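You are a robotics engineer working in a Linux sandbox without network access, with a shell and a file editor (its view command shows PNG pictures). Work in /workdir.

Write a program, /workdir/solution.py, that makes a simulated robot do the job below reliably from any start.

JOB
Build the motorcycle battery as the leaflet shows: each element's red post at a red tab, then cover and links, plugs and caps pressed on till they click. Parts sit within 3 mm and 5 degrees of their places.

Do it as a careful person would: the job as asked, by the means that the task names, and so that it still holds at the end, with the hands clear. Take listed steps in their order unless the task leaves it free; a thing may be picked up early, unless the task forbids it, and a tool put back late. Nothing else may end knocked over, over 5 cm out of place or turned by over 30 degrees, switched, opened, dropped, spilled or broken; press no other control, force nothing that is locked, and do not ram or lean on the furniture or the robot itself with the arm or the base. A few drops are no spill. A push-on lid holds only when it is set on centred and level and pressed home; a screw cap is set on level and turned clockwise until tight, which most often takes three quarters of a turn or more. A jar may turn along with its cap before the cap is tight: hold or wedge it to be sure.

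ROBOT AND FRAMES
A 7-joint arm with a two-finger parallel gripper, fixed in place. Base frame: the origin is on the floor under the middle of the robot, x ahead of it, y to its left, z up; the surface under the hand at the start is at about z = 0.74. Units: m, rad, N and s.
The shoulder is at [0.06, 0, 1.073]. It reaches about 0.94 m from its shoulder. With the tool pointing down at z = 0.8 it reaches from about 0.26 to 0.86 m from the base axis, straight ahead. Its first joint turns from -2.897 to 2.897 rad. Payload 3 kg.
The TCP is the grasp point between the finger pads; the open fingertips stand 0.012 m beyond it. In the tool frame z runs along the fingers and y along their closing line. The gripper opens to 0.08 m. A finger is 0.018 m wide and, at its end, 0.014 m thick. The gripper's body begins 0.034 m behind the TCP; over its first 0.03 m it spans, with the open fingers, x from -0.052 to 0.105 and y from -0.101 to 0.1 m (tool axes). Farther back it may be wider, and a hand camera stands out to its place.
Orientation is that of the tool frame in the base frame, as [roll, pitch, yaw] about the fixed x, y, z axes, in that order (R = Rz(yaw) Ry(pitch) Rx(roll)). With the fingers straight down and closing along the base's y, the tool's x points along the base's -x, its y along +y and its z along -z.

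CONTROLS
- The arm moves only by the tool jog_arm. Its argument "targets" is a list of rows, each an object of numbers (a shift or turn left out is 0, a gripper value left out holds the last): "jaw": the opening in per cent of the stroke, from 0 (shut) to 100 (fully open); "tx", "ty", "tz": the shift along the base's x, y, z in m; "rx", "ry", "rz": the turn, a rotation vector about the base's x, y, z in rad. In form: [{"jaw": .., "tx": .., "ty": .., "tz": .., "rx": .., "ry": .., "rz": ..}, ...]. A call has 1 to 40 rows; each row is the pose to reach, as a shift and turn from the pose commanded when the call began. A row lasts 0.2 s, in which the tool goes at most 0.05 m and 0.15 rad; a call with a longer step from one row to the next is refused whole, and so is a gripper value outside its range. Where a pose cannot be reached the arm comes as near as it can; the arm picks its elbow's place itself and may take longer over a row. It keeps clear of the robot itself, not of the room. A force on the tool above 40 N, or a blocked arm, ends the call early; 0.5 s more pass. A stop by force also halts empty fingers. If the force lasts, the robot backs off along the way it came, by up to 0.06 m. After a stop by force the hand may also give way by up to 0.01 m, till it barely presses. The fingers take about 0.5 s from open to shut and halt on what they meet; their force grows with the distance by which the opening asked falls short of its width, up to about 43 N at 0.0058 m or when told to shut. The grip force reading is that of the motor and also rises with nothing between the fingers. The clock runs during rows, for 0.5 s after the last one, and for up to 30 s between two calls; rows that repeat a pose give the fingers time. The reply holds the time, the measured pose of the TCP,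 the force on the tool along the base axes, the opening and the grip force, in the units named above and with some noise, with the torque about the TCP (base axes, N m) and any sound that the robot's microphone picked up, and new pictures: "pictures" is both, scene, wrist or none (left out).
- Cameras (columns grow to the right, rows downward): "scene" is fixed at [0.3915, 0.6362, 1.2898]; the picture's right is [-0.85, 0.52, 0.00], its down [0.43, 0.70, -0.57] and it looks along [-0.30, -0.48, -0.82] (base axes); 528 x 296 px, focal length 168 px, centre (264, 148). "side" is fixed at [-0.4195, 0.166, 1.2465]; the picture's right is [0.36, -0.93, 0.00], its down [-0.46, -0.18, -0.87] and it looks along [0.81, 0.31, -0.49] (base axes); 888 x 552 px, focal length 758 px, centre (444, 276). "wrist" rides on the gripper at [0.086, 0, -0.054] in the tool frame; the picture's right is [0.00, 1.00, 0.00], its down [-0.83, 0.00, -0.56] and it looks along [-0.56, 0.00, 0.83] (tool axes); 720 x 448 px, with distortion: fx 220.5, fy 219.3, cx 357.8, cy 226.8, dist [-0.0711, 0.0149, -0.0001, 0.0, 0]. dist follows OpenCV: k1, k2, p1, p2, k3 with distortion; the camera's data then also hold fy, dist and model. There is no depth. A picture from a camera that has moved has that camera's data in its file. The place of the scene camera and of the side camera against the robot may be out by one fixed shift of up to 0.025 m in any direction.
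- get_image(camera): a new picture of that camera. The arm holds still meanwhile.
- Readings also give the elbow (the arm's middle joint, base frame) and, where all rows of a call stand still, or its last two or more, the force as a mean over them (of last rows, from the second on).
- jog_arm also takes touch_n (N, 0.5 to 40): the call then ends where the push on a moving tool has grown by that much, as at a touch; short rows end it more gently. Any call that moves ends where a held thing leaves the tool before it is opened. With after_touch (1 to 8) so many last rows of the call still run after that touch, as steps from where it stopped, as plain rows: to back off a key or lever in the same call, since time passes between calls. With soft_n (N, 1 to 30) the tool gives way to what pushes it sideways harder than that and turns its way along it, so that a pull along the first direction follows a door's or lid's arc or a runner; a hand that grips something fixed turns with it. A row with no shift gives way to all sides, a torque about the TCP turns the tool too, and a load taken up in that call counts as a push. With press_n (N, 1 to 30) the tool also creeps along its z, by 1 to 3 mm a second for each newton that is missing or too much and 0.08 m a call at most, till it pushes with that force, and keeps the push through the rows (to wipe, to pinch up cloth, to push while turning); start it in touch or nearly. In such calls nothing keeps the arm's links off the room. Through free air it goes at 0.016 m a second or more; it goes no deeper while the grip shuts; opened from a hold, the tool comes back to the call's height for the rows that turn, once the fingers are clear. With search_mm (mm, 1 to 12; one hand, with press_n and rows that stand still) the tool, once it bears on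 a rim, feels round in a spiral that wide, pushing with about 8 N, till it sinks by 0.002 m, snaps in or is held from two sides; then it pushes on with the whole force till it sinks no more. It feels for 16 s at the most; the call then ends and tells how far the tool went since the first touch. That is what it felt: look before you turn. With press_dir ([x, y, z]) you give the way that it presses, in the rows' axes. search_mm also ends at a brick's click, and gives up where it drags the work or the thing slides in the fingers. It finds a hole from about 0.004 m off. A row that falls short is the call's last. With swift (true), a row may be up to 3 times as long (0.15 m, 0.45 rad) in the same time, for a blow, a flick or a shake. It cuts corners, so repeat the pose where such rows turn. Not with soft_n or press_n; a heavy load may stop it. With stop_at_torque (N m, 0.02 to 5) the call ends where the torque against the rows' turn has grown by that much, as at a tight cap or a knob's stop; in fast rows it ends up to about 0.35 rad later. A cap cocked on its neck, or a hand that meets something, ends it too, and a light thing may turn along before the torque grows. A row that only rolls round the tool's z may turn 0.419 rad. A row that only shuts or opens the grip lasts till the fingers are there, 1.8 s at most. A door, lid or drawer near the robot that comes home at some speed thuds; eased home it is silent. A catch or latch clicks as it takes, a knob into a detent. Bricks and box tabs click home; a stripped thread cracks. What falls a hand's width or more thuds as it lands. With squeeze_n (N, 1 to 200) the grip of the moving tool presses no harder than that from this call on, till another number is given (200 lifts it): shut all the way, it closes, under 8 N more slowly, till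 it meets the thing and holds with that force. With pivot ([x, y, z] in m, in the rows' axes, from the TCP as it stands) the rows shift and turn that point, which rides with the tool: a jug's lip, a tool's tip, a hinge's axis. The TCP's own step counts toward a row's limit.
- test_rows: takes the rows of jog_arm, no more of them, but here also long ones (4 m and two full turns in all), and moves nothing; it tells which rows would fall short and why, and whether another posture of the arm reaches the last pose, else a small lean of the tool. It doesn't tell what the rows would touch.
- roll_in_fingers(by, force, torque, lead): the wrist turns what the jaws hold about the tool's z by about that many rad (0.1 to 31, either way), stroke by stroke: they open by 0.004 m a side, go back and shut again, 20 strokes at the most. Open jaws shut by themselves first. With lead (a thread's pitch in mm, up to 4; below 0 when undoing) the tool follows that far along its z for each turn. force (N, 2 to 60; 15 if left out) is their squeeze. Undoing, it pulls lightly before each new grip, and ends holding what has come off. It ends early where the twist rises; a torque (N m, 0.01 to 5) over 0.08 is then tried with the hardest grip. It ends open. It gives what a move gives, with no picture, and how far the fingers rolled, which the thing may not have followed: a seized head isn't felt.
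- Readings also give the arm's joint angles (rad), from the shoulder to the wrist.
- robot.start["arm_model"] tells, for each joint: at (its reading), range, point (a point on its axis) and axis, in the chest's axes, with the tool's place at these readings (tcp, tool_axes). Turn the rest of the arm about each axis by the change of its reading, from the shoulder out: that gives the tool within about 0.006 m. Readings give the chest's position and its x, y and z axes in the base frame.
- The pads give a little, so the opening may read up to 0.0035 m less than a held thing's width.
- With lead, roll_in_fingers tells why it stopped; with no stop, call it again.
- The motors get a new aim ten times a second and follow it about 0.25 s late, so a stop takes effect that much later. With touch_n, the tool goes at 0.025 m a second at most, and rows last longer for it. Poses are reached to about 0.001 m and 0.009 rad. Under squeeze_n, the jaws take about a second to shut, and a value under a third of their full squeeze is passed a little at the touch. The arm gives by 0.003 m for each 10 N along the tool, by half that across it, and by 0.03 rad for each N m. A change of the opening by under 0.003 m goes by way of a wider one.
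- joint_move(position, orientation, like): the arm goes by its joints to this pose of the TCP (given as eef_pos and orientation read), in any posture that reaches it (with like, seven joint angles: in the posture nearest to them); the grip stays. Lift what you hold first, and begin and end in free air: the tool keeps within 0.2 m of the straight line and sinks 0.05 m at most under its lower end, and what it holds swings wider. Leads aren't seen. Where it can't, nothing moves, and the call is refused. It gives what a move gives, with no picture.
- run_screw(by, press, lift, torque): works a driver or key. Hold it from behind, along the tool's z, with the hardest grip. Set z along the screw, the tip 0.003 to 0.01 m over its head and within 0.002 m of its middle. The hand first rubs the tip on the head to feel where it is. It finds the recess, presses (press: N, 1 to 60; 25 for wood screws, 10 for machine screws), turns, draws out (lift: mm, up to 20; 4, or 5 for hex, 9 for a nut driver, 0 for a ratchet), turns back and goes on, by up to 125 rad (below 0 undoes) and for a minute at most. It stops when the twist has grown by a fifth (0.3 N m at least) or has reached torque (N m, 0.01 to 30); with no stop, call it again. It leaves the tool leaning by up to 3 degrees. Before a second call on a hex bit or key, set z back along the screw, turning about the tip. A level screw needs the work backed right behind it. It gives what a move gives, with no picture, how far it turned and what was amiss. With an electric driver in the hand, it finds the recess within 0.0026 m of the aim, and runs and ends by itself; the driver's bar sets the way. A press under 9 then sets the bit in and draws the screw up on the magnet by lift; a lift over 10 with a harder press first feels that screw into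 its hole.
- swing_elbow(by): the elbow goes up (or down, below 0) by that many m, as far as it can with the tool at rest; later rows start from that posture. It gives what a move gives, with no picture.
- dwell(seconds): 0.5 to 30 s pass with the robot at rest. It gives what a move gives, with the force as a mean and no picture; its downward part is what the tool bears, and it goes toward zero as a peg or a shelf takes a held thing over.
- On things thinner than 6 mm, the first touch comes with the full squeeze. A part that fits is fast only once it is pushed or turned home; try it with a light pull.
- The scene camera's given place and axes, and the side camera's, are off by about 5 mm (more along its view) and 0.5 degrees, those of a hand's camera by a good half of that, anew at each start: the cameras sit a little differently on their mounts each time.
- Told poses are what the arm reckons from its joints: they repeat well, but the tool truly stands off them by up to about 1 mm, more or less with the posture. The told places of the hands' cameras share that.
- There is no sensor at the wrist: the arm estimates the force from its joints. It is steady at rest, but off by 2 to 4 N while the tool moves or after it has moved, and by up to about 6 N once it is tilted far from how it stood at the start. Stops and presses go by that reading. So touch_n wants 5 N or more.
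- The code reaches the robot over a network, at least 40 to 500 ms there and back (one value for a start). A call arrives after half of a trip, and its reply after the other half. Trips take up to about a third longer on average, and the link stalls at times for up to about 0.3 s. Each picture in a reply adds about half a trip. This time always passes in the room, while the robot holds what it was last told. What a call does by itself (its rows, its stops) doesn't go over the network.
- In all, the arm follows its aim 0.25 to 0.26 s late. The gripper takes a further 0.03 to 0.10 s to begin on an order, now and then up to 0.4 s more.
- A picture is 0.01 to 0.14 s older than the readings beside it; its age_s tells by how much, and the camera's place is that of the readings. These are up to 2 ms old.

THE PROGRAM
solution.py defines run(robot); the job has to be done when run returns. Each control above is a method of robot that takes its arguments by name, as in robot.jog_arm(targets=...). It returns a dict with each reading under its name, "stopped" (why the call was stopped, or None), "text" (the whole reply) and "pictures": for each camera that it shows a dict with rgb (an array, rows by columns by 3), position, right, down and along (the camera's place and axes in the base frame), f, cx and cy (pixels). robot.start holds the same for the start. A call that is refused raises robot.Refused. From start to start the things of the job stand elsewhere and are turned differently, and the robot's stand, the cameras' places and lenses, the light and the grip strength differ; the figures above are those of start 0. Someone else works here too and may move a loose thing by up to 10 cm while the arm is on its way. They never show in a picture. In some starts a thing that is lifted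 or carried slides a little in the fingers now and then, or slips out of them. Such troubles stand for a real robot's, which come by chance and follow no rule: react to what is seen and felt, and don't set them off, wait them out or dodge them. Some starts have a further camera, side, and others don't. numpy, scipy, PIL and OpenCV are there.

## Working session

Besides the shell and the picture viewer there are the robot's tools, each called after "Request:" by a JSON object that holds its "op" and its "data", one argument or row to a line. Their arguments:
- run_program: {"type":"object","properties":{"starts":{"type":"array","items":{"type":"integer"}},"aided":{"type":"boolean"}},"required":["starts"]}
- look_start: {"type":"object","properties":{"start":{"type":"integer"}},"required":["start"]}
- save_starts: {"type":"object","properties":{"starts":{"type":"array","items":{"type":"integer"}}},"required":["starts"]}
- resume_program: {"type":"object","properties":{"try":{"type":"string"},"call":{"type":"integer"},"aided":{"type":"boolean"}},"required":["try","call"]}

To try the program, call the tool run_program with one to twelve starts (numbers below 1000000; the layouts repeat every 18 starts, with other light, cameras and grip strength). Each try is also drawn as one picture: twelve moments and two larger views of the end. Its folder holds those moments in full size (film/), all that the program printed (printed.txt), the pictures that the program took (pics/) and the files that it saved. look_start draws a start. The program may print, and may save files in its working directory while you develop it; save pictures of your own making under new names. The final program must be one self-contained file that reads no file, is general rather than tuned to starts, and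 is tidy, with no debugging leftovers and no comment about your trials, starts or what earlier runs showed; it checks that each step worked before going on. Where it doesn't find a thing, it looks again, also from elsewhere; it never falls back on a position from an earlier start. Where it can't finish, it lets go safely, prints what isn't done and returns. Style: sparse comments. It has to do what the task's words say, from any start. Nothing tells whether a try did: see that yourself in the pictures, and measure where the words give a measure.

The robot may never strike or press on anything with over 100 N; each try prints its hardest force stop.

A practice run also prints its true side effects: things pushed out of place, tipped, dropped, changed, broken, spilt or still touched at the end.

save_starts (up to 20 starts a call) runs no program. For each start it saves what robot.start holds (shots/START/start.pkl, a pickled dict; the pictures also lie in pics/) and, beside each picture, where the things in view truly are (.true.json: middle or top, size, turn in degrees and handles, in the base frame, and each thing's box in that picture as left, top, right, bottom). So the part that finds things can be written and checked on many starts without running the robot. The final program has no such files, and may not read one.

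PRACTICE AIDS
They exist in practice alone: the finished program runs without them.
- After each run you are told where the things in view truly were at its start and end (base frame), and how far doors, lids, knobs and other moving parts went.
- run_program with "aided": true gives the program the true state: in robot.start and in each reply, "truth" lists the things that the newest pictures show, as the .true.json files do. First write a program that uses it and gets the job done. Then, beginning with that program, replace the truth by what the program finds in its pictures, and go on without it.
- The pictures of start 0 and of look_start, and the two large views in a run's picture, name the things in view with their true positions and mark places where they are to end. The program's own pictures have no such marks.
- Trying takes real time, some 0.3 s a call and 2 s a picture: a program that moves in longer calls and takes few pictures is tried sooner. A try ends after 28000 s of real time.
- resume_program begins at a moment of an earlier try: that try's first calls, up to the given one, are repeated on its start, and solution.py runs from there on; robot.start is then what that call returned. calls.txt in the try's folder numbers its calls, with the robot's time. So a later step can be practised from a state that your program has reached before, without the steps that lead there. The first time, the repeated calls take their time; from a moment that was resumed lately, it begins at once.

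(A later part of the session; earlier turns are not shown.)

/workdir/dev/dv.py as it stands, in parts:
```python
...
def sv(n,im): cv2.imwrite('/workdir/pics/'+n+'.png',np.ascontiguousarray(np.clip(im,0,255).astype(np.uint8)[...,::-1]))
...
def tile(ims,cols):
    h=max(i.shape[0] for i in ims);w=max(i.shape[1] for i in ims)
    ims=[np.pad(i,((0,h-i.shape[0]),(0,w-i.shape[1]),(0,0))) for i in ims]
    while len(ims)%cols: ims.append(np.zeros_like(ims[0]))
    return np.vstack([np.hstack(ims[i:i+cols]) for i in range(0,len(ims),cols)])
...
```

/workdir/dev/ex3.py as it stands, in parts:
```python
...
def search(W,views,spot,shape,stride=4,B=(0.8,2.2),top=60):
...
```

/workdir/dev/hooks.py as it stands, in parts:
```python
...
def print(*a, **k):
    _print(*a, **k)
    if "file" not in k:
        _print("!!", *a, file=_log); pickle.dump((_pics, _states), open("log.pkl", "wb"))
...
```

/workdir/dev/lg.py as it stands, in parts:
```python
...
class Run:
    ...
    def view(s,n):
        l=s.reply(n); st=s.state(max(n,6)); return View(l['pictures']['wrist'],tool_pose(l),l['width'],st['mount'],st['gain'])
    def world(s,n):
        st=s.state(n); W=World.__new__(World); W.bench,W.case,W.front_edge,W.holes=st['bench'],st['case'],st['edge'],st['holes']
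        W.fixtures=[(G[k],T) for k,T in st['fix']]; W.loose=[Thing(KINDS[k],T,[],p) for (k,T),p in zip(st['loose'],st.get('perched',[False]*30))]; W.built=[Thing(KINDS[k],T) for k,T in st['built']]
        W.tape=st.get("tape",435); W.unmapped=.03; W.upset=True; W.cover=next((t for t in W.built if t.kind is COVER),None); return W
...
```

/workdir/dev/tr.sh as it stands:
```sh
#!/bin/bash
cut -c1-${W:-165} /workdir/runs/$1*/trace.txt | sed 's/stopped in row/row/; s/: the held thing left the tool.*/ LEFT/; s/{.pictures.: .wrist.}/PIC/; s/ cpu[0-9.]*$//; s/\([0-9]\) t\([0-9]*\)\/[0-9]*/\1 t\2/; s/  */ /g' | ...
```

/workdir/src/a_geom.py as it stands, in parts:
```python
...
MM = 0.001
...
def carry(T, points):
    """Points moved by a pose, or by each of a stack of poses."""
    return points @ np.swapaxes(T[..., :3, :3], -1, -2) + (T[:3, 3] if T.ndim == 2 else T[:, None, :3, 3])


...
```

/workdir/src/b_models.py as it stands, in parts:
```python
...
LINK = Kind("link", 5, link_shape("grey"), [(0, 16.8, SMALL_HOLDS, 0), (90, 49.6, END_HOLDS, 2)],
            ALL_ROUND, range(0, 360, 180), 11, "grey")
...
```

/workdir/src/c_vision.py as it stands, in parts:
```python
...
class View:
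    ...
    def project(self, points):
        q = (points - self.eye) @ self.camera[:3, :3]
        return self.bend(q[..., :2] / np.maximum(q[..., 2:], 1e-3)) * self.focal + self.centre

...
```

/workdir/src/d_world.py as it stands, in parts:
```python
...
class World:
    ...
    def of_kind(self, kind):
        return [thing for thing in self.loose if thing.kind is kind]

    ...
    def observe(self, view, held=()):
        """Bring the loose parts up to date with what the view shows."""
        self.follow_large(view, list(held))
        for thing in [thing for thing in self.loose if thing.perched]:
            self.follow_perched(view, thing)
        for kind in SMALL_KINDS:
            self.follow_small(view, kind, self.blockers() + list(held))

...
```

Request:
{"op": "run_program", "data": {
  "starts": [18,19,22,24,27,31,33,35],
  "aided": true
}}

```text
start 18: the program ran to its end; ended at 2099 s after 887 calls; force stops 0; side effects: bat plug1 on the floor; picture: runs/024_start18/film.png
truly, at the start (base frame, m): cell element middle [-0.01, 0.44, 0.801], turned 0.0 degrees; cell element middle [0.06, 0.44, 0.801], turned 0.0 degrees; cell element middle [0.13, 0.44, 0.801], turned 0.0 degrees; cell element middle [-0.01, 0.57, 0.801], turned 0.0 degrees; cell element middle [0.06, 0.57, 0.801], turned 0.0 degrees; cell element middle [0.13, 0.57, 0.801], turned 0.0 degrees; motorcycle battery cover middle [0.604, 0.588, 0.753], turned 4.0 degrees; cell link middle [0.496, 0.442, 0.751], turned 105.0 degrees; cell link middle [0.549, 0.481, 0.751], turned 80.0 degrees; cell link middle [0.592, 0.464, 0.751], turned -92.0 degrees; cell link middle [0.689, 0.485, 0.751], turned -155.0 degrees; cell link middle [0.707, 0.384,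 0.751], turned -133.0 degrees; push-in vent plug middle [0.228, 0.371, 0.753], turned -81.0 degrees; push-in vent plug middle [0.363, 0.334, 0.753], turned -79.0 degrees; push-in vent plug middle [0.423, 0.316, 0.753], turned 56.0 degrees; push-in vent plug middle [0.478, 0.38, 0.758], turned 0.0 degrees
truly, at the end (base frame, m): cell element middle [0.248, 0.515, 0.808], turned 1.0 degrees; cell element middle [0.379, 0.516, 0.808], turned 0.0 degrees; cell element middle [0.281, 0.515, 0.808], turned -180.0 degrees; cell element middle [0.313, 0.516, 0.808], turned 0.0 degrees; cell element middle [0.347, 0.515, 0.808], turned 179.0 degrees; cell element middle [0.412, 0.516, 0.808], turned -180.0 degrees; motorcycle battery cover middle [0.331, 0.515, 0.852], turned 0.0 degrees; cell link middle [0.397, 0.542, 0.865], turned -180.0 degrees; cell link middle [0.298, 0.489, 0.865], turned -179.0 degrees; cell link middle [0.331, 0.541, 0.865], turned 0.0 degrees; cell link middle [0.364, 0.489, 0.865], turned 1.0 degrees; cell link middle [0.265, 0.541, 0.865], turned 0.0 degrees; push-in vent plug middle [0.413, 0.515, 0.87], turned -80.0 degrees; push-in vent plug middle [0.635, 0.917, 0.01], turned 46.0 degrees; push-in vent plug middle [0.282, 0.515, 0.87], turned 77.0 degrees; push-in vent plug middle [0.348, 0.515, 0.87], turned -164.0 degrees
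element 5: stopped in row 6: the held thing left the tool; the commanded pose is now the measured one
element 2: stopped in row 6: the held thing left the tool; the commanded pose is now the measured one
link 3-4: dev drop
link 2-3: stopped in row 7: the held thing left the tool; the commanded pose is now the measured one
link 4-5: dev drop
plug 1: dev drop
plug 3: dev drop
plug 4: stopped in row 8: the held thing left the tool; the commanded pose is now the measured one
plug 4: stopped in row 7: the held thing left the tool; the commanded pose is now the measured one
stopped: no plug was found
not done: plug 5
calls 887 real 2632 s cpu 351 mem 651

start 19: the program ran to its end; ended at 1909 s after 869 calls; force stops 0; side effects: bat blue cap on the floor; picture: runs/024_start19/film.png
truly, at the start (base frame, m): cell element middle [0.269, 0.354, 0.801], turned -45.0 degrees; cell element middle [0.318, 0.304, 0.801], turned -45.0 degrees; cell element middle [0.368, 0.255, 0.801], turned -45.0 degrees; cell element middle [0.361, 0.445, 0.801], turned -45.0 degrees; cell element middle [0.41, 0.396, 0.801], turned -45.0 degrees; cell element middle [0.46, 0.346, 0.801], turned -45.0 degrees; motorcycle battery cover middle [0.822, 0.06, 0.753], turned -51.0 degrees; cell link middle [0.646, 0.038, 0.751], turned 44.0 degrees; cell link middle [0.673, -0.005, 0.751], turned 55.0 degrees; cell link middle [0.742, -0.052, 0.751], turned -107.0 degrees; cell link middle [0.667, -0.138, 0.751], turned 53.0 degrees; cell link middle [0.847, -0.162, 0.751], turned 124.0 degrees; push-in vent plug middle [0.435, 0.111, 0.753], turned -80.0 degrees; push-in vent plug middle [0.428, 0.016, 0.753], turned -158.0 degrees; push-in vent plug middle [0.558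, 0.03, 0.749], turned -45.0 degrees; push-in vent plug middle [0.487, -0.016, 0.753], turned -118.0 degrees
truly, at the end (base frame, m): cell element middle [0.598, 0.131, 0.808], turned -45.0 degrees; cell element middle [0.55, 0.179, 0.808], turned -45.0 degrees; cell element middle [0.621, 0.108, 0.808], turned 135.0 degrees; cell element middle [0.503, 0.225, 0.808], turned -45.0 degrees; cell element middle [0.527, 0.201, 0.808], turned 135.0 degrees; cell element middle [0.574, 0.155, 0.808], turned 135.0 degrees; motorcycle battery cover middle [0.563, 0.167, 0.852], turned -45.0 degrees; cell link middle [0.569, 0.126, 0.865], turned -45.0 degrees; cell link middle [0.52, 0.171, 0.865], turned -45.0 degrees; cell link middle [0.535, 0.232, 0.865], turned -45.0 degrees; cell link middle [0.581, 0.186, 0.865], turned 135.0 degrees; cell link middle [0.628, 0.138, 0.865], turned -46.0 degrees; push-in vent plug middle [0.435, 0.111, 0.753], turned -80.0 degrees; push-in vent plug middle [0.445, -0.008, 0.75], turned -144.0 degrees; push-in vent plug middle [0.558, 0.03, 0.749], turned -45.0 degrees; push-in vent plug middle [0.487, -0.016, 0.753], turned -118.0 degrees
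link 5-6: stopped in row 1: the held thing left the tool; the commanded pose is now the measured one
link 4-5: stopped in row 7: the held thing left the tool; the commanded pose is now the measured one
blue cap: dev drop
blue cap: blue cap doesn't go into its place
blue cap: the arm fell short
blue cap: the arm fell short
blue cap: stopped in row 11: the held thing left the tool; the commanded pose is now the measured one
stopped: no blue cap was found
not done: blue cap, plug 1, plug 6, plug 2, plug 3, plug 4, plug 5
calls 869 real 2516 s cpu 303 mem 539

start 22: the program ran to its end; ended at 1750 s after 741 calls; force stops 0; side effects: none; picture: runs/024_start22/film.png
truly, at the start (base frame, m): cell element middle [0.375, 0.46, 0.801], turned -45.0 degrees; cell element middle [0.424, 0.41, 0.801], turned -45.0 degrees; cell element middle [0.474, 0.361, 0.801], turned -45.0 degrees; cell element middle [0.467, 0.552, 0.801], turned -45.0 degrees; cell element middle [0.516, 0.502, 0.801], turned -45.0 degrees; cell element middle [0.566, 0.453, 0.801], turned -45.0 degrees; motorcycle battery cover middle [0.919, 0.135, 0.753], turned -45.0 degrees; cell link middle [0.749, 0.111, 0.751], turned -12.0 degrees; cell link middle [0.802, 0.09, 0.751], turned 45.0 degrees; cell link middle [0.826, 0.033, 0.751], turned 45.0 degrees; cell link middle [0.868, -0.054, 0.751], turned 32.0 degrees; cell link middle [0.916, -0.086, 0.751], turned -66.0 degrees; push-in vent plug middle [0.6, 0.193, 0.753], turned 17.0 degrees; push-in vent plug middle [0.558, 0.113, 0.753], turned 172.0 degrees; push-in vent plug middle [0.645, 0.104, 0.758], turned -45.0 degrees; push-in vent plug middle [0.677, 0.073, 0.758], turned -45.0 degrees
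truly, at the end (base frame, m): cell element middle [0.609, 0.332, 0.808], turned -45.0 degrees; cell element middle [0.703, 0.239, 0.808], turned -45.0 degrees; cell element middle [0.679, 0.261, 0.808], turned 135.0 degrees; cell element middle [0.656, 0.285, 0.808], turned -45.0 degrees; cell element middle [0.634, 0.307, 0.808], turned 135.0 degrees; cell element middle [0.727, 0.215, 0.808], turned 135.0 degrees; motorcycle battery cover middle [0.668, 0.273, 0.852], turned -45.0 degrees; cell link middle [0.626, 0.277, 0.865], turned -45.0 degrees; cell link middle [0.639, 0.337, 0.865], turned 136.0 degrees; cell link middle [0.687, 0.292, 0.865], turned 135.0 degrees; cell link middle [0.733, 0.245, 0.865], turned 135.0 degrees; cell link middle [0.673, 0.231, 0.865], turned -44.0 degrees; push-in vent plug middle [0.703, 0.238, 0.87], turned 143.0 degrees; push-in vent plug middle [0.633, 0.308, 0.87], turned -133.0 degrees; push-in vent plug middle [0.68, 0.261, 0.87], turned 23.0 degrees; push-in vent plug middle [0.656, 0.284, 0.87], turned -146.0 degrees
link 4-5: no way was found to take the link
plug 4: dev drop
the battery is built
calls 741 real 2316 s cpu 321 mem 481

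start 24: the program ran to its end; ended at 1459 s after 756 calls; force stops 0; side effects: none; picture: runs/024_start24/film.png
truly, at the start (base frame, m): cell element middle [-0.01, 0.49, 0.801], turned 0.0 degrees; cell element middle [0.06, 0.49, 0.801], turned 0.0 degrees; cell element middle [0.13, 0.49, 0.801], turned 0.0 degrees; cell element middle [-0.01, 0.62, 0.801], turned 0.0 degrees; cell element middle [0.06, 0.62, 0.801], turned 0.0 degrees; cell element middle [0.13, 0.62, 0.801], turned 0.0 degrees; motorcycle battery cover middle [0.612, 0.665, 0.753], turned -8.0 degrees; cell link middle [0.496, 0.536, 0.751], turned 95.0 degrees; cell link middle [0.552, 0.489, 0.751], turned -23.0 degrees; cell link middle [0.634, 0.54, 0.751], turned -36.0 degrees; cell link middle [0.7, 0.438, 0.751], turned 104.0 degrees; cell link middle [0.735, 0.524, 0.751], turned 54.0 degrees; push-in vent plug middle [0.291, 0.379, 0.753], turned -160.0 degrees; push-in vent plug middle [0.386, 0.398, 0.753], turned -26.0 degrees; push-in vent plug middle [0.377, 0.341, 0.753], turned -167.0 degrees; push-in vent plug middle [0.432, 0.368, 0.753], turned -135.0 degrees
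truly, at the end (base frame, m): cell element middle [0.247, 0.565, 0.808], turned 0.0 degrees; cell element middle [0.28, 0.565, 0.808], turned -180.0 degrees; cell element middle [0.346, 0.565, 0.808], turned 180.0 degrees; cell element middle [0.313, 0.566, 0.808], turned 0.0 degrees; cell element middle [0.379, 0.566, 0.808], turned 0.0 degrees; cell element middle [0.412, 0.564, 0.808], turned 180.0 degrees; motorcycle battery cover middle [0.33, 0.566, 0.852], turned 0.0 degrees; cell link middle [0.297, 0.54, 0.865], turned -1.0 degrees; cell link middle [0.264, 0.592, 0.865], turned 0.0 degrees; cell link middle [0.396, 0.591, 0.865], turned 0.0 degrees; cell link middle [0.328, 0.592, 0.865], turned 179.0 degrees; cell link middle [0.363, 0.539, 0.865], turned -180.0 degrees; push-in vent plug middle [0.247, 0.566, 0.87], turned -170.0 degrees; push-in vent plug middle [0.313, 0.566, 0.87], turned -97.0 degrees; push-in vent plug middle [0.379, 0.566, 0.87], turned 67.0 degrees; push-in vent plug middle [0.346, 0.566, 0.87], turned -37.0 degrees
link 4-5: dev drop
blue cap: dev drop
plug 6: dev drop
plug 5: dev drop
the battery is built
calls 756 real 2009 s cpu 234 mem 492

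start 27: the program ran to its end; ended at 2062 s after 861 calls; force stops 0; side effects: none; picture: runs/024_start27/film.png
truly, at the start (base frame, m): cell element middle [-0.01, 0.44, 0.801], turned 0.0 degrees; cell element middle [0.06, 0.44, 0.801], turned 0.0 degrees; cell element middle [0.13, 0.44, 0.801], turned 0.0 degrees; cell element middle [-0.01, 0.57, 0.801], turned 0.0 degrees; cell element middle [0.06, 0.57, 0.801], turned 0.0 degrees; cell element middle [0.13, 0.57, 0.801], turned 0.0 degrees; motorcycle battery cover middle [0.644, 0.635, 0.753], turned 3.0 degrees; cell link middle [0.501, 0.485, 0.751], turned 133.0 degrees; cell link middle [0.567, 0.466, 0.751], turned 102.0 degrees; cell link middle [0.493, 0.589, 0.751], turned 74.0 degrees; cell link middle [0.661, 0.5, 0.751], turned 35.0 degrees; cell link middle [0.683, 0.452, 0.751], turned 7.0 degrees; push-in vent plug middle [0.342, 0.407, 0.753], turned -164.0 degrees; push-in vent plug middle [0.305, 0.316, 0.753], turned -16.0 degrees; push-in vent plug middle [0.378, 0.317, 0.753], turned 112.0 degrees; push-in vent plug middle [0.478, 0.38, 0.758], turned 0.0 degrees
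truly, at the end (base frame, m): cell element middle [0.248, 0.516, 0.808], turned 0.0 degrees; cell element middle [0.28, 0.515, 0.808], turned 180.0 degrees; cell element middle [0.346, 0.515, 0.808], turned 180.0 degrees; cell element middle [0.313, 0.515, 0.808], turned 0.0 degrees; cell element middle [0.379, 0.515, 0.808], turned 0.0 degrees; cell element middle [0.413, 0.515, 0.808], turned -180.0 degrees; motorcycle battery cover middle [0.33, 0.514, 0.852], turned 0.0 degrees; cell link middle [0.297, 0.488, 0.865], turned -179.0 degrees; cell link middle [0.264, 0.541, 0.865], turned 179.0 degrees; cell link middle [0.361, 0.475, 0.862], turned -45.0 degrees; cell link middle [0.396, 0.54, 0.865], turned 180.0 degrees; cell link middle [0.33, 0.54, 0.865], turned 0.0 degrees; push-in vent plug middle [0.342, 0.407, 0.753], turned -164.0 degrees; push-in vent plug middle [0.305, 0.316, 0.753], turned -16.0 degrees; push-in vent plug middle [0.378, 0.317, 0.753], turned 112.0 degrees; push-in vent plug middle [0.478, 0.38, 0.758], turned 0.0 degrees
link 3-4: dev drop
link 2-3: dev drop
link 4-5: dev drop
link 4-5: no way was found to take the link
y", line 1702, in look_from
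    self.travel(tool, opening=WIDE_OPEN, look=True)
    ~~~~~~~~~~~^^^^^^^^^^^^^^^^^^^^^^^^^^^^^^^^^^^^
  File "solution.py", line 1751, in travel
    self.arm.move(up)
    ~~~~~~~~~~~~~^^^^
  File "solution.py", line 1230, in move
    self.send(poses, opening, **({"pictures": "wrist"} if look and len(poses) == ends[-1] else {}))
    ~~~~~~~~~^^^^^^^^^^^^^^^^^^^^^^^^^^^^^^^^^^^^^^^^^^^^^^^^^^^^^^^^^^^^^^^^^^^^^^^^^^^^^^^^^^^^^^
  File "solution.py", line 1219, in send
    self.note(self.robot.jog_arm(targets=[{**row, **jaw} for row in self.rows(poses)], **options))
              ~~~~~~~~~~~~~~~~~~^^^^^^^^^^^^^^^^^^^^^^^^^^^^^^^^^^^^^^^^^^^^^^^^^^^^^^^^^^^^^^^^^
  File "solution.py", line 2104, in call
    if time.time() - _t0 > CAP: raise RuntimeError("dev time cap")
                                ^^^^^^^^^^^^^^^^^^^^^^^^^^^^^^^^^^
RuntimeError: dev time cap

calls 861 real 2701 s cpu 551 mem 491

start 31: the program ran to its end; ended at 2047 s after 960 calls; force stops 0; side effects: none; picture: runs/024_start31/film.png
truly, at the start (base frame, m): cell element middle [0.304, 0.389, 0.801], turned -45.0 degrees; cell element middle [0.353, 0.339, 0.801], turned -45.0 degrees; cell element middle [0.403, 0.29, 0.801], turned -45.0 degrees; cell element middle [0.396, 0.481, 0.801], turned -45.0 degrees; cell element middle [0.445, 0.431, 0.801], turned -45.0 degrees; cell element middle [0.495, 0.382, 0.801], turned -45.0 degrees; motorcycle battery cover middle [0.885, 0.05, 0.753], turned -59.0 degrees; cell link middle [0.681, 0.04, 0.751], turned -39.0 degrees; cell link middle [0.746, 0.008, 0.751], turned 48.0 degrees; cell link middle [0.754, 0.153, 0.751], turned 83.0 degrees; cell link middle [0.797, -0.062, 0.751], turned 150.0 degrees;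 cell link middle [0.722, -0.177, 0.751], turned -22.0 degrees; push-in vent plug middle [0.422, 0.081, 0.753], turned 178.0 degrees; push-in vent plug middle [0.508, 0.021, 0.753], turned 31.0 degrees; push-in vent plug middle [0.481, 0.055, 0.753], turned -43.0 degrees; push-in vent plug middle [0.571, -0.017, 0.749], turned -47.0 degrees
truly, at the end (base frame, m): cell element middle [0.586, 0.213, 0.808], turned -46.0 degrees; cell element middle [0.539, 0.26, 0.808], turned -45.0 degrees; cell element middle [0.609, 0.19, 0.808], turned 135.0 degrees; cell element middle [0.633, 0.167, 0.808], turned -46.0 degrees; cell element middle [0.563, 0.236, 0.808], turned 135.0 degrees; cell element middle [0.655, 0.143, 0.808], turned 134.0 degrees; motorcycle battery cover middle [0.598, 0.201, 0.852], turned -45.0 degrees; cell link middle [0.556, 0.206, 0.865], turned -44.0 degrees; cell link middle [0.57, 0.266, 0.865], turned 135.0 degrees; cell link middle [0.603, 0.159, 0.865], turned -44.0 degrees; cell link middle [0.663, 0.172, 0.865], turned 135.0 degrees; cell link middle [0.616, 0.219, 0.865], turned 135.0 degrees; push-in vent plug middle [0.657, 0.143, 0.87], turned -176.0 degrees; push-in vent plug middle [0.586, 0.212, 0.87], turned 26.0 degrees; push-in vent plug middle [0.563, 0.236, 0.87], turned 3.0 degrees; push-in vent plug middle [0.61, 0.189, 0.87], turned 129.0 degrees
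element 5: stopped in row 6: the held thing left the tool; the commanded pose is now the measured one
element 6: stopped in row 6: the held thing left the tool; the commanded pose is now the measured one
link 1-2: stopped in row 7: the held thing left the tool; the commanded pose is now the measured one
link 1-2: link 1-2 is not seen in its place
link 1-2: link 1-2 is not seen in its place
link 1-2: link 1-2 is not seen in its place
link 1-2: link 1-2 is not seen in its place
link 3-4: stopped in row 8: the held thing left the tool; the commanded pose is now the measured one
link 2-3: dev drop
link 2-3: link 2-3 is not seen in its place
link 2-3: link 2-3 is not seen in its place
link 4-5: stopped in row 10: the held thing left the tool; the commanded pose is now the measured one
red cap: dev drop
plug 2: dev drop
plug 2: the fingers didn't close on the plug as they should
plug 3: dev drop
plug 5: no way was found to take the plug
 sight
    self.survey(heading)
    ~~~~~~~~~~~^^^^^^^^^
  File "solution.py", line 1721, in survey
    self.look_at(carry(self.world.bench, np.array([x, y, 0]) * MM), heading)
    ~~~~~~~~~~~~^^^^^^^^^^^^^^^^^^^^^^^^^^^^^^^^^^^^^^^^^^^^^^^^^^^^^^^^^^^^
  File "solution.py", line 1709, in look_at
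    tool = self.planner.vantage(point, self.mount, heading, slant)
  File "solution.py", line 1619, in vantage
    if self.arm.can_reach(tool):
       ~~~~~~~~~~~~~~~~~~^^^^^^
  File "solution.py", line 1279, in can_reach
    return "every row is in reach" in self.robot.test_rows(targets=self.rows(poses))["text"]
                                      ~~~~~~~~~~~~~~~~~~~~^^^^^^^^^^^^^^^^^^^^^^^^^^
  File "solution.py", line 2104, in call
    if time.time() - _t0 > CAP: raise RuntimeError("dev time cap")
                                ^^^^^^^^^^^^^^^^^^^^^^^^^^^^^^^^^^
RuntimeError: dev time cap

calls 960 real 2703 s cpu 343 mem 513

start 33: the program ran to its end; ended at 779 s after 442 calls; force stops 0; side effects: none; picture: runs/024_start33/film.png
truly, at the start (base frame, m): cell element middle [0.339, 0.424, 0.801], turned -45.0 degrees; cell element middle [0.389, 0.375, 0.801], turned -45.0 degrees; cell element middle [0.438, 0.325, 0.801], turned -45.0 degrees; cell element middle [0.431, 0.516, 0.801], turned -45.0 degrees; cell element middle [0.481, 0.467, 0.801], turned -45.0 degrees; cell element middle [0.53, 0.417, 0.801], turned -45.0 degrees; motorcycle battery cover middle [0.879, 0.096, 0.753], turned -43.0 degrees; cell link middle [0.719, 0.073, 0.751], turned 30.0 degrees; cell link middle [0.766, 0.029, 0.751], turned -137.0 degrees; cell link middle [0.836, -0.015, 0.751], turned -107.0 degrees; cell link middle [0.787, -0.091, 0.751], turned -2.0 degrees; cell link middle [0.819, -0.178, 0.751], turned -14.0 degrees; push-in vent plug middle [0.418, 0.173, 0.753], turned -149.0 degrees; push-in vent plug middle [0.513, 0.085, 0.753], turned 44.0 degrees; push-in vent plug middle [0.61, 0.069, 0.758], turned -45.0 degrees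; push-in vent plug middle [0.656, -0.058, 0.753], turned 4.0 degrees
truly, at the end (base frame, m): cell element middle [0.621, 0.249, 0.808], turned -45.0 degrees; cell element middle [0.667, 0.202, 0.808], turned -45.0 degrees; cell element middle [0.644, 0.226, 0.808], turned 135.0 degrees; cell element middle [0.575, 0.296, 0.808], turned -45.0 degrees; cell element middle [0.599, 0.272, 0.808], turned 135.0 degrees; cell element middle [0.69, 0.178, 0.808], turned 135.0 degrees; motorcycle battery cover middle [0.633, 0.237, 0.852], turned -45.0 degrees; cell link middle [0.698, 0.208, 0.865], turned 135.0 degrees; cell link middle [0.605, 0.302, 0.865], turned -45.0 degrees; cell link middle [0.585, -0.009, 0.751], turned -45.0 degrees; cell link middle [0.768, -0.14, 0.748], turned -93.0 degrees; cell link middle [0.651, 0.255, 0.865], turned 135.0 degrees; push-in vent plug middle [0.418, 0.173, 0.753], turned -149.0 degrees; push-in vent plug middle [0.513, 0.085, 0.753], turned 44.0 degrees; push-in vent plug middle [0.61, 0.069, 0.758], turned -45.0 degrees; push-in vent plug middle [0.656, -0.058, 0.753], turned 4.0 degrees
link 1-2: dev drop
link 3-4: dev drop
link 5-6: dev drop
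link 2-3: the arm fell short
link 2-3: the arm fell short
link 2-3: the arm fell short
link 2-3: the arm fell short
link 2-3: the arm fell short
link 2-3: the arm fell short
link 2-3: the arm fell short
link 2-3: the arm fell short
stopped: link 2-3 could not be set in
not done: link 2-3, link 4-5, red cap, blue cap, plug 1, plug 6, plug 2, plug 3, plug 4, plug 5
the hand could not be taken clear: the arm fell short
calls 442 real 1103 s cpu 156 mem 458

start 35: the program ran to its end; ended at 1158 s after 584 calls; force stops 1, the hardest at 40 N; side effects: none; picture: runs/024_start35/film.png
truly, at the start (base frame, m): cell element middle [-0.01, 0.49, 0.801], turned 0.0 degrees; cell element middle [0.06, 0.49, 0.801], turned 0.0 degrees; cell element middle [0.13, 0.49, 0.801], turned 0.0 degrees; cell element middle [-0.01, 0.62, 0.801], turned 0.0 degrees; cell element middle [0.06, 0.62, 0.801], turned 0.0 degrees; cell element middle [0.13, 0.62, 0.801], turned 0.0 degrees; motorcycle battery cover middle [0.615, 0.645, 0.753], turned 14.0 degrees; cell link middle [0.495, 0.527, 0.751], turned 88.0 degrees; cell link middle [0.539, 0.512, 0.751], turned 80.0 degrees; cell link middle [0.61, 0.465, 0.751], turned 92.0 degrees; cell link middle [0.682, 0.525, 0.751], turned -38.0 degrees; cell link middle [0.761, 0.415, 0.751], turned -147.0 degrees; push-in vent plug middle [0.262, 0.367, 0.753], turned 23.0 degrees; push-in vent plug middle [0.342, 0.469, 0.753], turned -143.0 degrees; push-in vent plug middle [0.452, 0.466, 0.753], turned 20.0 degrees; push-in vent plug middle [0.477, 0.43, 0.758], turned 0.0 degrees
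truly, at the end (base frame, m): cell element middle [0.247, 0.565, 0.808], turned 0.0 degrees; cell element middle [0.282, 0.566, 0.808], turned 180.0 degrees; cell element middle [0.412, 0.565, 0.808], turned 179.0 degrees; cell element middle [0.314, 0.566, 0.808], turned 0.0 degrees; cell element middle [0.38, 0.565, 0.808], turned 0.0 degrees; cell element middle [0.346, 0.564, 0.808], turned 180.0 degrees; motorcycle battery cover middle [0.33, 0.564, 0.852], turned 0.0 degrees; cell link middle [0.297, 0.539, 0.865], turned 0.0 degrees; cell link middle [0.396, 0.59, 0.865], turned 179.0 degrees; cell link middle [0.264, 0.592, 0.865], turned 179.0 degrees; cell link middle [0.363, 0.539, 0.865], turned -1.0 degrees; cell link middle [0.33, 0.59, 0.865], turned -1.0 degrees; push-in vent plug middle [0.28, 0.565, 0.87], turned 111.0 degrees; push-in vent plug middle [0.346, 0.564, 0.87], turned -40.0 degrees; push-in vent plug middle [0.313, 0.564, 0.87], turned -28.0 degrees; push-in vent plug middle [0.247, 0.565, 0.87], turned -21.0 degrees
cover: the fingers didn't close on the cover as they should
link 1-2: dev drop
plug 6: dev drop
plug 2: dev drop
plug 3: dev drop
plug 4: dev drop
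the battery is built
calls 584 real 1664 s cpu 170 mem 491
```

```bash
cd /workdir; t(){ W=175 dev/tr.sh 024_start$1; }; t 33 | grep -m1 -B16 -A4 "^!! link 2-3: the arm fell"; echo; t 19 | grep -m1 -B10 "^!!.*the arm fell"; echo; grep -c ELBOW runs/024_*/trace.txt | paste -s; t 33 | grep ELBOW | tail -4
```

```text
335 t718 4 [298.7 -89.1 84.2] h-0 t-15 w49.5 F [ 0.8 -0.1 -0.2] 
336 t724 24 PIC [ 140.1 -207.9 75.3] h90 t50 w49.5 F [ 2. -0.9 1.8] 
 grip [-0.4 0. -0.1 -0.1 -0. 0.1] sup0.90
337 t726 7 [ 139.5 -208.9 31.4] h90 t50 w49.5 F [ 0.8 -1.1 2.1] 
338 t729 16 {'touch_n': 6} [ 139.6 -209.1 15.8] h90 t50 w49.5 F [ 1.8 -1.4 2.3] touch13 
339 t730 3 [ 139.6 -209.1 15.8] h90 t50 w55.7 F [ 1.9 -1.2 1.9] 
340 t732 4 [ 139.7 -209.3 45.3] h90 t50 w55.7 F [ 1.5 0.4 -1.4] 
 ELBOW [-1.35, 1.18, 1.13, 2.45, 0.54, -0.24, -2.04] -> [-0.99, 0.95, 0.53, 2.24, -1.39, -0.45, -0.08] None
341 t735 0 {'by': 0.2} [ 139.6 -208.9 45.8] h90 t50 w55.7 F [0.7 0.1 1.9] 
343 t737 5 [ 139.5 -209.1 157.8] h90 t50 w55.7 F [ 1. -1.2 0. ] 
344 t738 13 PIC [ 139.5 -199.7 156.2] h90 t24 w79.6 F [ 1.9 -0.6 0.2] 
345 t740 9 PIC [ 137.7 -199.9 154.7] h90 t23 w79.6 F [ 1.3 -0.5 0.8] 
346 t741 9 PIC [ 136.1 -200.3 153. ] h89 t22 w79.6 F [1.1 0.6 1.3] 
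347 t742 9 PIC [ 134.5 -200.1 151.6] h89 t21 w79.6 F [ 0.2 -0.2 1.8] 
348 t743 9 PIC [ 133.2 -200.5 149.4] h89 t19 w79.6 F [-0.1 -0.5 0.6] 
349 t744 9 PIC [ 132.3 -199.9 148.4] h89 t18 w79.6 F [-0.9 0.1 1.3] 
!! link 2-3: the arm fell short
350 test would fall short: row 1, 2, 3 (row 1: joint 5, 6 at its end (1 is at the shoulder); short by 0.005 m and 0.175 rad; another posture of the arm reaches the last pose)
351 test would fall short: row 1, 2, 3 (row 1: joint 5, 6 at its end (1 is at the shoulder); short by 0.005 m and 0.192 rad; another posture of the arm reaches the last pose)
352 test would fall short: row 1, 2 (row 1: joint 5, 6 at its end (1 is at the shoulder); short by 0.003 m and 0.279 rad; another posture of the arm reaches the last pose)
353 test would fall short: row 1, 2, 3 (row 1: joint 5, 6 at its end (1 is at the shoulder); short by 0.005 m and 0.192 rad; another posture of the arm reaches the last pose)

604 t1322 4 [-176.4 -175.9 172.5] h-0 t-50 w80.0 F [ 1.5 -0.3 2.2] 
605 t1329 32 [-183.6 -175.9 172.9] h-207 t-28 w30.7 F [-1.1 -1.4 0.1] 
606 t1333 14 [-186.1 -175.9 76.3] h-180 t-50 w30.7 F [ 0.8 -0.2 -1.8] 
607 t1335 6 [-185.6 -175.5 40. ] h-180 t-50 w30.7 F [ 0. -1.7 -0.5] 
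608 t1337 6 {'touch_n': 9} [-185.3 -175.8 16.7] h-180 t-50 w30.7 F [ 1.1 -0.8 1. ] 
609 t1339 3 [-185.2 -175.9 16.7] h-180 t-50 w18.6 F [ 1.4 -0.3 0.6] 
610 t1341 4 [-185.3 -176.2 80.9] h-180 t-50 w18.6 F [ 0.4 -2. -0.3] 
611 t1346 26 PIC [ 73.4 -192.8 82.8] h-226 t-6 w18.6 F [ 0.7 -0.2 1.4] 
612 t1347 16 PIC [ 75.8 -192. 82.9] h-227 t-6 w18.6 F [-0.3 -0.4 1.5] 
613 t1348 16 PIC [ 77.6 -192. 82.9] h-227 t-6 w18.6 F [ 0.2 -0.1 2.1] 
!! blue cap: the arm fell short

runs/024_start18/trace.txt:7	runs/024_start19/trace.txt:50	runs/024_start22/trace.txt:1	runs/024_start24/trace.txt:8	runs/024_start27/trace.txt:8	runs/024_start31/trace.txt:3	runs/024_start33/trace.txt:2	runs/024_start35/trace.txt:6
 ELBOW [0.4, 0.81, -0.6, 1.72, 0.35, 0.59, 0.76] -> [0.19, 0.73, -0.37, 1.74, 0.03, 0.56, 0.95] None
 ELBOW [-1.35, 1.18, 1.13, 2.45, 0.54, -0.24, -2.04] -> [-0.99, 0.95, 0.53, 2.24, -1.39, -0.45, -0.08] None
```

```bash
cd /workdir && t(){ W=150 dev/tr.sh 024_start$1; }; t 19 | grep ELBOW | sed -n '1,4p;20,22p;48,50p' | cut -c1-130; t 31 | grep -E "^!!|SEATED|EXAMINE|grip|plan" | awk '/SEATED cover/{f=1} f' | cut -c1-120 | head -42
```

```text
 ELBOW [-1.53, -0.37, 1.97, 2.2, 0.42, 0.93, -0.35] -> [-1.96, -0.19, 2.43, 2.21, 0.16, 0.88, -0.16] None
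 ELBOW [-2.53, -1.04, 2.2, 1.78, 1.39, 0.96, -1.8] -> [-2.84, -0.81, 2.6, 1.81, 1.04, 0.68, -1.7] None
 ELBOW [-2.63, -0.8, 2.3, 1.89, 1.15, 0.86, -1.78] -> [-2.85, -0.67, 2.57, 1.91, 0.93, 0.71, -1.68] None
 ELBOW [-2.78, -1.11, 2.25, 1.29, 0.85, 1.4, -3.21] -> [-2.85, -1.04, 2.39, 1.3, 0.72, 1.35, -3.16] None
 ELBOW [-1.86, -0.55, 2.11, 1.8, 0.24, 1.44, -0.64] -> [-2.1, -0.41, 2.41, 1.81, 0.08, 1.42, -0.51] None
 ELBOW [-2.56, -0.87, 2.27, 1.62, 0.3, 1.18, -1.1] -> [-2.79, -0.72, 2.58, 1.62, 0.02, 1.16, -0.92] None
 ELBOW [-2.51, -1.02, 2.29, 1.28, 0.53, 1.31, -0.97] -> [-2.7, -0.88, 2.62, 1.3, 0.23, 1.24, -0.83] None
 ELBOW [-2.25, -0.82, 2.49, 1.54, 0.04, 0.89, -1.62] -> [-2.5, -0.73, 2.81, 1.53, -0.27, 0.91, -1.44] None
 ELBOW [-2.39, -0.79, 2.42, 1.7, 0.1, 0.69, -1.85] -> [-2.58, -0.7, 2.65, 1.7, -0.18, 0.7, -1.68] None
 ELBOW [-2.51, -0.54, 2.36, 2.16, -0.05, 0.37, -2.0] -> [-2.84, -0.43, 2.66, 2.14, -0.45, 0.42, -1.71] None
 SEATED cover sup0.89 [0.5 0.6 0. 0. 0. 0.1]
 plan link [172.5 -56.4 11.5] up1 cost1.0 pick [172.5 -56.4 24.5] h-174 t0 place [-65.6 25.5 138.3] h-180 t0 seat
 plan link [172.7 -55.7 11.5] up1 cost1.0 pick [172.7 -55.7 24.5] h-174 t0 place [-65.6 25.5 138.3] h-180 t0 seat
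!! link 1-2: row 7 LEFT
 plan link [241. -33.2 11.5] up1 cost0.9 pick [241. -33.2 24.5] h-267 t0 place [-65.6 25.5 138.3] h-180 t0 seat
 plan link [241.7 -32.5 11.5] up1 cost0.8 pick [241.7 -32.5 24.5] h-267 t0 place [-65.6 25.5 138.3] h-180 t0 seat
 grip [ 2.4 -0.1 0. 0.1 -3.3 -0.1] sup0.86
 grip [-1.8 0. 2.2 0. 1.2 -0.1] sup0.90
 NOT SEATED link 1-2 sup0.43 [ 0.2 -0.7 0. 0. 0. 0.1]
 NOT SEATED link 1-2 sup0.34 [ 0.1 -0.5 0. 0. 0. 0.3]
 NOT SEATED link 1-2 sup0.29 [ 0.1 -0.5 0. 0. 0. -0. ]
 NOT SEATED link 1-2 sup0.45 [-0. -0.7 0. 0. 0. 0.4]
!! link 1-2: link 1-2 is not seen in its place
 EXAMINE link [-69. 25.1 129. ] sup0.92 n456 ev0.00 [([-65.1, 25.0, 125.7], 0)]
 plan link [-65.1 25. 125.7] up1 cost1.5 pick [-65.1 25. 140.2] h0 t-0 place [-65.4 25.4 139.3] h-180 t0 seat
 plan link [-65.1 24.9 125.7] up1 cost1.5 pick [-65.2 24.9 140.2] h0 t0 place [-65.4 25.4 139.3] h-180 t0 seat
 grip [-0.4 -0.1 0. -0. 0.3 -0. ] sup0.91
 NOT SEATED link 1-2 sup0.40 [ 0.3 -0.1 0. 0. 0. -0.3]
 NOT SEATED link 1-2 sup0.34 [ 0.3 0.3 0. 0. 0. -0.4]
 NOT SEATED link 1-2 sup0.36 [ 0.1 0.2 0. 0. 0. -0.3]
 NOT SEATED link 1-2 sup0.42 [ 0. 0.2 0. 0. 0. -0.2]
!! link 1-2: link 1-2 is not seen in its place
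 EXAMINE link [-69.8 25.7 129. ] sup0.93 n437 ev0.00 [([-65.0, 25.8, 125.6], 1)]
 plan link [-65. 25.8 125.6] up1 cost1.5 pick [-65. 25.7 140.1] h-0 t-0 place [-65.2 25.6 139.4] h-180 t0 seat
 plan link [-64.8 25.5 125.4] up1 cost1.5 pick [-64.9 25.4 139.9] h-0 t0 place [-65.2 25.6 139.4] h-180 t0 seat
 grip [-0.2 -0.1 0.2 0.1 -0.1 -0.1] sup0.90
 NOT SEATED link 1-2 sup0.41 [0.2 0.1 0. 0. 0. 0.4]
 NOT SEATED link 1-2 sup0.27 [0.2 0.3 0. 0. 0. 0.2]
 NOT SEATED link 1-2 sup0.30 [0.2 0.3 0. 0. 0. 0.2]
 NOT SEATED link 1-2 sup0.44 [0.2 0.1 0. 0. 0. 0.1]
!! link 1-2: link 1-2 is not seen in its place
 EXAMINE link [-68.1 26.8 129. ] sup0.92 n462 ev0.00 [([-64.9, 25.9, 125.9], 0)]
 plan link [-64.9 25.9 125.9] up1 cost1.5 pick [-64.9 25.9 140.4] h0 t0 place [-65.4 25.7 139.4] h-180 t0 seat
 plan link [-65.2 25.8 125.8] up1 cost1.5 pick [-65.3 25.9 140.3] h0 t0 place [-65.4 25.7 139.4] h-180 t0 seat
 grip [ 0.1 0.1 0.2 -0.1 -0.3 0.1] sup0.91
 NOT SEATED link 1-2 sup0.42 [ 0.2 -0.3 0. 0. 0. 0.2]
 NOT SEATED link 1-2 sup0.30 [0.2 0. 0. 0. 0. 0.1]
 NOT SEATED link 1-2 sup0.33 [0.1 0. 0. 0. 0. 0.2]
 NOT SEATED link 1-2 sup0.40 [ 0.2 -0.1 0. 0. 0. 0.1]
!! link 1-2: link 1-2 is not seen in its place
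 EXAMINE link [-68. 26.1 129. ] sup0.91 n411 ev0.00 [([-64.8, 25.7, 125.7], 0)]
 plan link [-64.8 25.7 125.7] up1 cost1.2 pick [-64.9 25.7 138.7] h0 t0 place [-65.2 25.6 138. ] h-180 t0 seat
```

```bash
cd /workdir && cat runs/01[3-9]*/trace.txt runs/02*/trace.txt | grep SEATED | python3 -c "
import sys,re,collections,numpy as np
D=collections.defaultdict(list)
for l in sys.stdin:
    m=re.search(r'SEATED (\w+).*sup([\d.]+)',l); D[m.group(1)].append(float(m.group(2)))
for k,v in D.items(): print(k,len(v),np.sort(v)[:8],np.median(v))
"; t(){ W=150 dev/tr.sh 024_start$1; }; t 35 | grep -B9 -A2 "passed its limit" | head -14| cut -c1-140; t 35 | grep -B9 "^!! cover" | cut -c1-140;  t 22 | grep -E "^!!|SEATED|EXAMINE|grip|plan" | awk '/SEATED link 2-3/{f=1} f' | cut -c1-120 | head -16
```

```text
element 216 [0.   0.   0.   0.01 0.67 0.69 0.73 0.73] 0.94
cover 33 [0.83 0.85 0.85 0.85 0.86 0.87 0.87 0.87] 0.9
link 172 [0.27 0.27 0.28 0.29 0.3  0.3  0.31 0.31] 0.69
red 19 [0.58 0.61 0.63 0.64 0.65 0.66 0.66 0.67] 0.69
blue 18 [0.59 0.6  0.63 0.63 0.64 0.65 0.67 0.67] 0.68
plug 113 [0.75 0.88 0.91 0.91 0.92 0.92 0.93 0.94] 1.0
271 t556 7 [353.6 -33.8 37.1] h52 t15 w61.9 F [-2. -0.4 0. ] 
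272 t558 6 {'touch_n': 9} [353.7 -33.7 15.6] h52 t15 w61.9 F [-0.5 0.8 2.7] 
273 t560 3 [353.8 -34. 15.5] h52 t15 w49.3 F [0. 0.6 2.6] 
274 t561 4 [353.4 -34. 74.7] h52 t15 w49.3 F [ 1. 0.6 -2.4] 
275 t564 9 PIC [ 140.4 -206.5 75.2] h54 t15 w49.3 F [ 1. 0.3 -0.9] 
 grip [ 0.4 -0.1 -0.8 0. -0.4 -0.1] sup0.90
276 t566 7 [ 140.6 -204.5 30.6] h54 t15 w49.3 F [-0.2 0.1 0.7] 
277 t567 2 [ 139.8 -205.5 30.1] h54 t15 w49.3 F [ 0.3 0.1 -1.1] 
278 t570 16 {'touch_n': 6} [ 140.4 -205.2 15.2] h54 t15 w49.3 F [0.9 2. 1.3] touch13 
279 t571 3 [ 139.3 -206.3 15.6] h54 t14 w58.3 F [-0.6 -0.9 -0.4] row 2: the force on the tool passed its limit at 40 N (the readings
280 t573 4 [ 139.7 -206.4 44.9] h54 t15 w58.3 F [1.3 1.9 0.6] 
282 t575 5 [ 139.9 -206.5 160.1] h54 t15 w58.3 F [2. 0.1 1.2] 
 SEATED element 6 sup0.73 [ 0.1 -0. 0. 0. 0. 0.1]
 plan cover [285.6 83.5 13. ] up1 cost8.8 pick [221.5 67.8 29.5] h-166 t-5 place [-65.7 0.7 128.8] h-180 t-5 seat
125 t262 22 [193.5 54.2 204.4] h-206 t-4 w79.7 F [-0.5 0. 1. ] 
126 t265 13 PIC [220.7 68. 109.7] h-166 t-5 w79.7 F [ 2.3 -0.1 0.3] 
 plan cover [284. 83.5 13. ] up1 cost8.3 pick [220. 67.6 29.5] h-166 t-5 place [-65.7 0.7 128.8] h-180 t-5 seat
129 t269 7 [220.2 67.2 51.5] h-166 t-5 w34.0 F [ 1. -0.2 0.7] 
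130 t271 6 {'touch_n': 9} [220.1 67.6 29.8] h-166 t-5 w34.0 F [2.4 1.5 0.9] 
131 t272 3 [220. 67.6 29.8] h-166 t-5 w0.0 F [2.3 1.4 0.8] 
132 t274 3 [220. 67.6 29.8] h-166 t-5 w34.0 F [2.4 1. 0.5] 
!! cover: the fingers didn't close on the cover as they should
 SEATED link 2-3 sup0.81 [ 0.2 -0.2 0. 0. 0. -0.2]
 plan link [429.4 -77. 11.5] up1 cost50.9 pick [425.8 -80.6 16.7] h45 t25 place [-360. -181.1 16.7] h-270 t25 pinch
 EXAMINE link [429.1 -74. 9. ] sup0.84 n538 ev0.00 []
 plan link [428.6 -76.8 11.8] up1 cost17.4 pick [428.6 -76.8 16.8] h70 t30 place [-280. -199. 18.6] h-270 t5 stopover
 EXAMINE link [429. -73.9 9. ] sup0.87 n537 ev0.00 []
 plan link [428.9 -76.7 11.5] up1 cost17.3 pick [428.9 -76.7 16.5] h69 t31 place [-280. -199. 18.6] h-270 t5 stopover
 plan link [429.5 -77.5 11.5] up1 cost50.8 pick [425.9 -81.1 16.7] h45 t25 place [-360. -181.1 16.7] h-270 t25 pinch
 EXAMINE link [431.5 -75. 9. ] sup0.85 n538 ev0.00 []
 plan link [428.8 -76.7 11.6] up1 cost17.4 pick [428.8 -76.7 16.6] h70 t30 place [-280. -199. 18.6] h-270 t5 stopover
 plan link [428.8 -77. 11.5] up1 cost17.3 pick [428.8 -77. 16.5] h70 t30 place [-280. -199. 18.6] h-270 t5 stopover
 plan link [428.6 -76.8 11.5] up1 cost17.3 pick [428.6 -76.8 16.5] h70 t30 place [-280. -199. 18.6] h-270 t5 stopover
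 plan link [429.2 -77.3 11.5] up1 cost50.8 pick [425.7 -80.9 16.7] h45 t25 place [-360. -181.1 16.7] h-270 t25 pinch
!! link 4-5: no way was found to take the link
 EXAMINE link [434.3 -59.7 9. ] sup0.89 n573 ev0.00 []
 plan link [428.5 -76.5 11.8] up1 cost17.4 pick [428.5 -76.6 16.8] h70 t31 place [-280. -199. 18.6] h-270 t5 stopover
 plan link [429. -77.5 11.5] up1 cost17.3 pick [429. -77.5 16.5] h70 t30 place [-280. -199. 18.6] h-270 t5 stopover
```

```bash
cd /workdir && W=130 dev/tr.sh 024_start22 | awk '/SEATED link 2-3/{f=1} f' | grep -E "PIC|plan|EXAM" | head -8; cd dev; cat > /tmp/b.py <<'E'
import sys; sys.path.insert(0,'/workdir/dev')
from lg import *
import re
R=Run('024_start22'); L=open(R.d+'/trace.txt').read().split('\n')
i=[k for k,l in enumerate(L) if 'SEATED link 2-3' in l][0]
ns=[int(l.split()[0]) for l in L[i:] if "'pictures'" in l][:3]
ims=[]
for n in ns:
    W=R.world(n-1); v=R.view(n); c=carry(W.bench,np.array([429,-77,11.5])*MM); p=tuple(map(float,v.project(c)))
    W.observe(v); m=v.masks['grey']
    print(n,np.linalg.norm(c-v.eye),[(t.debug if hasattr(t,'debug') else None) for t in W.of_kind(LINK)])
    ims+=[cv2.resize(cv2.getRectSubPix(a,(130,130),p),(260,260)) for a in (v.rgb,np.dstack([m*127+127]*3).astype(np.float32))]
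sv('t',tile(ims,6))
E
python3 /tmp/b.py
```

```text
 plan link [429.4 -77. 11.5] up1 cost50.9 pick [425.8 -80.6 16.7] h45 t25 place [-360. -181.1 16.7] h-270 t25 pinch
221 t515 19 PIC [425.7 -80.2 96.6] h45 t25 w80.0 F [ 1.5 0.2 -0.3] 
224 t520 8 PIC [ 409.4 -147.1 130.5] h75 t15 w80.0 F [ 1.4 1.3 -0.6] 
227 t529 24 PIC [-271.1 10.6 138.1] h-270 t-25 w80.0 F [-1. 1.4 -1.1] 
230 t535 10 PIC [-131.9 -129.8 160.6] h-270 t-25 w80.0 F [-1.7 1.7 -1. ] 
232 t540 8 PIC [ 69. -129.5 160. ] h-270 t-25 w80.0 F [-1.7 0.5 -1. ] 
234 t545 11 PIC [ 289. -144. 139.6] h90 t-15 w80.0 F [ 0.2 -0.1 0.1] 
236 t550 11 PIC [ 360.1 -109.8 118.9] h75 t15 w80.0 F [ 1.6 0.8 -0.2] 
221 0.1478710252987456 [None]
224 0.2299134106471346 [None]
227 0.7325378004690374 []
```

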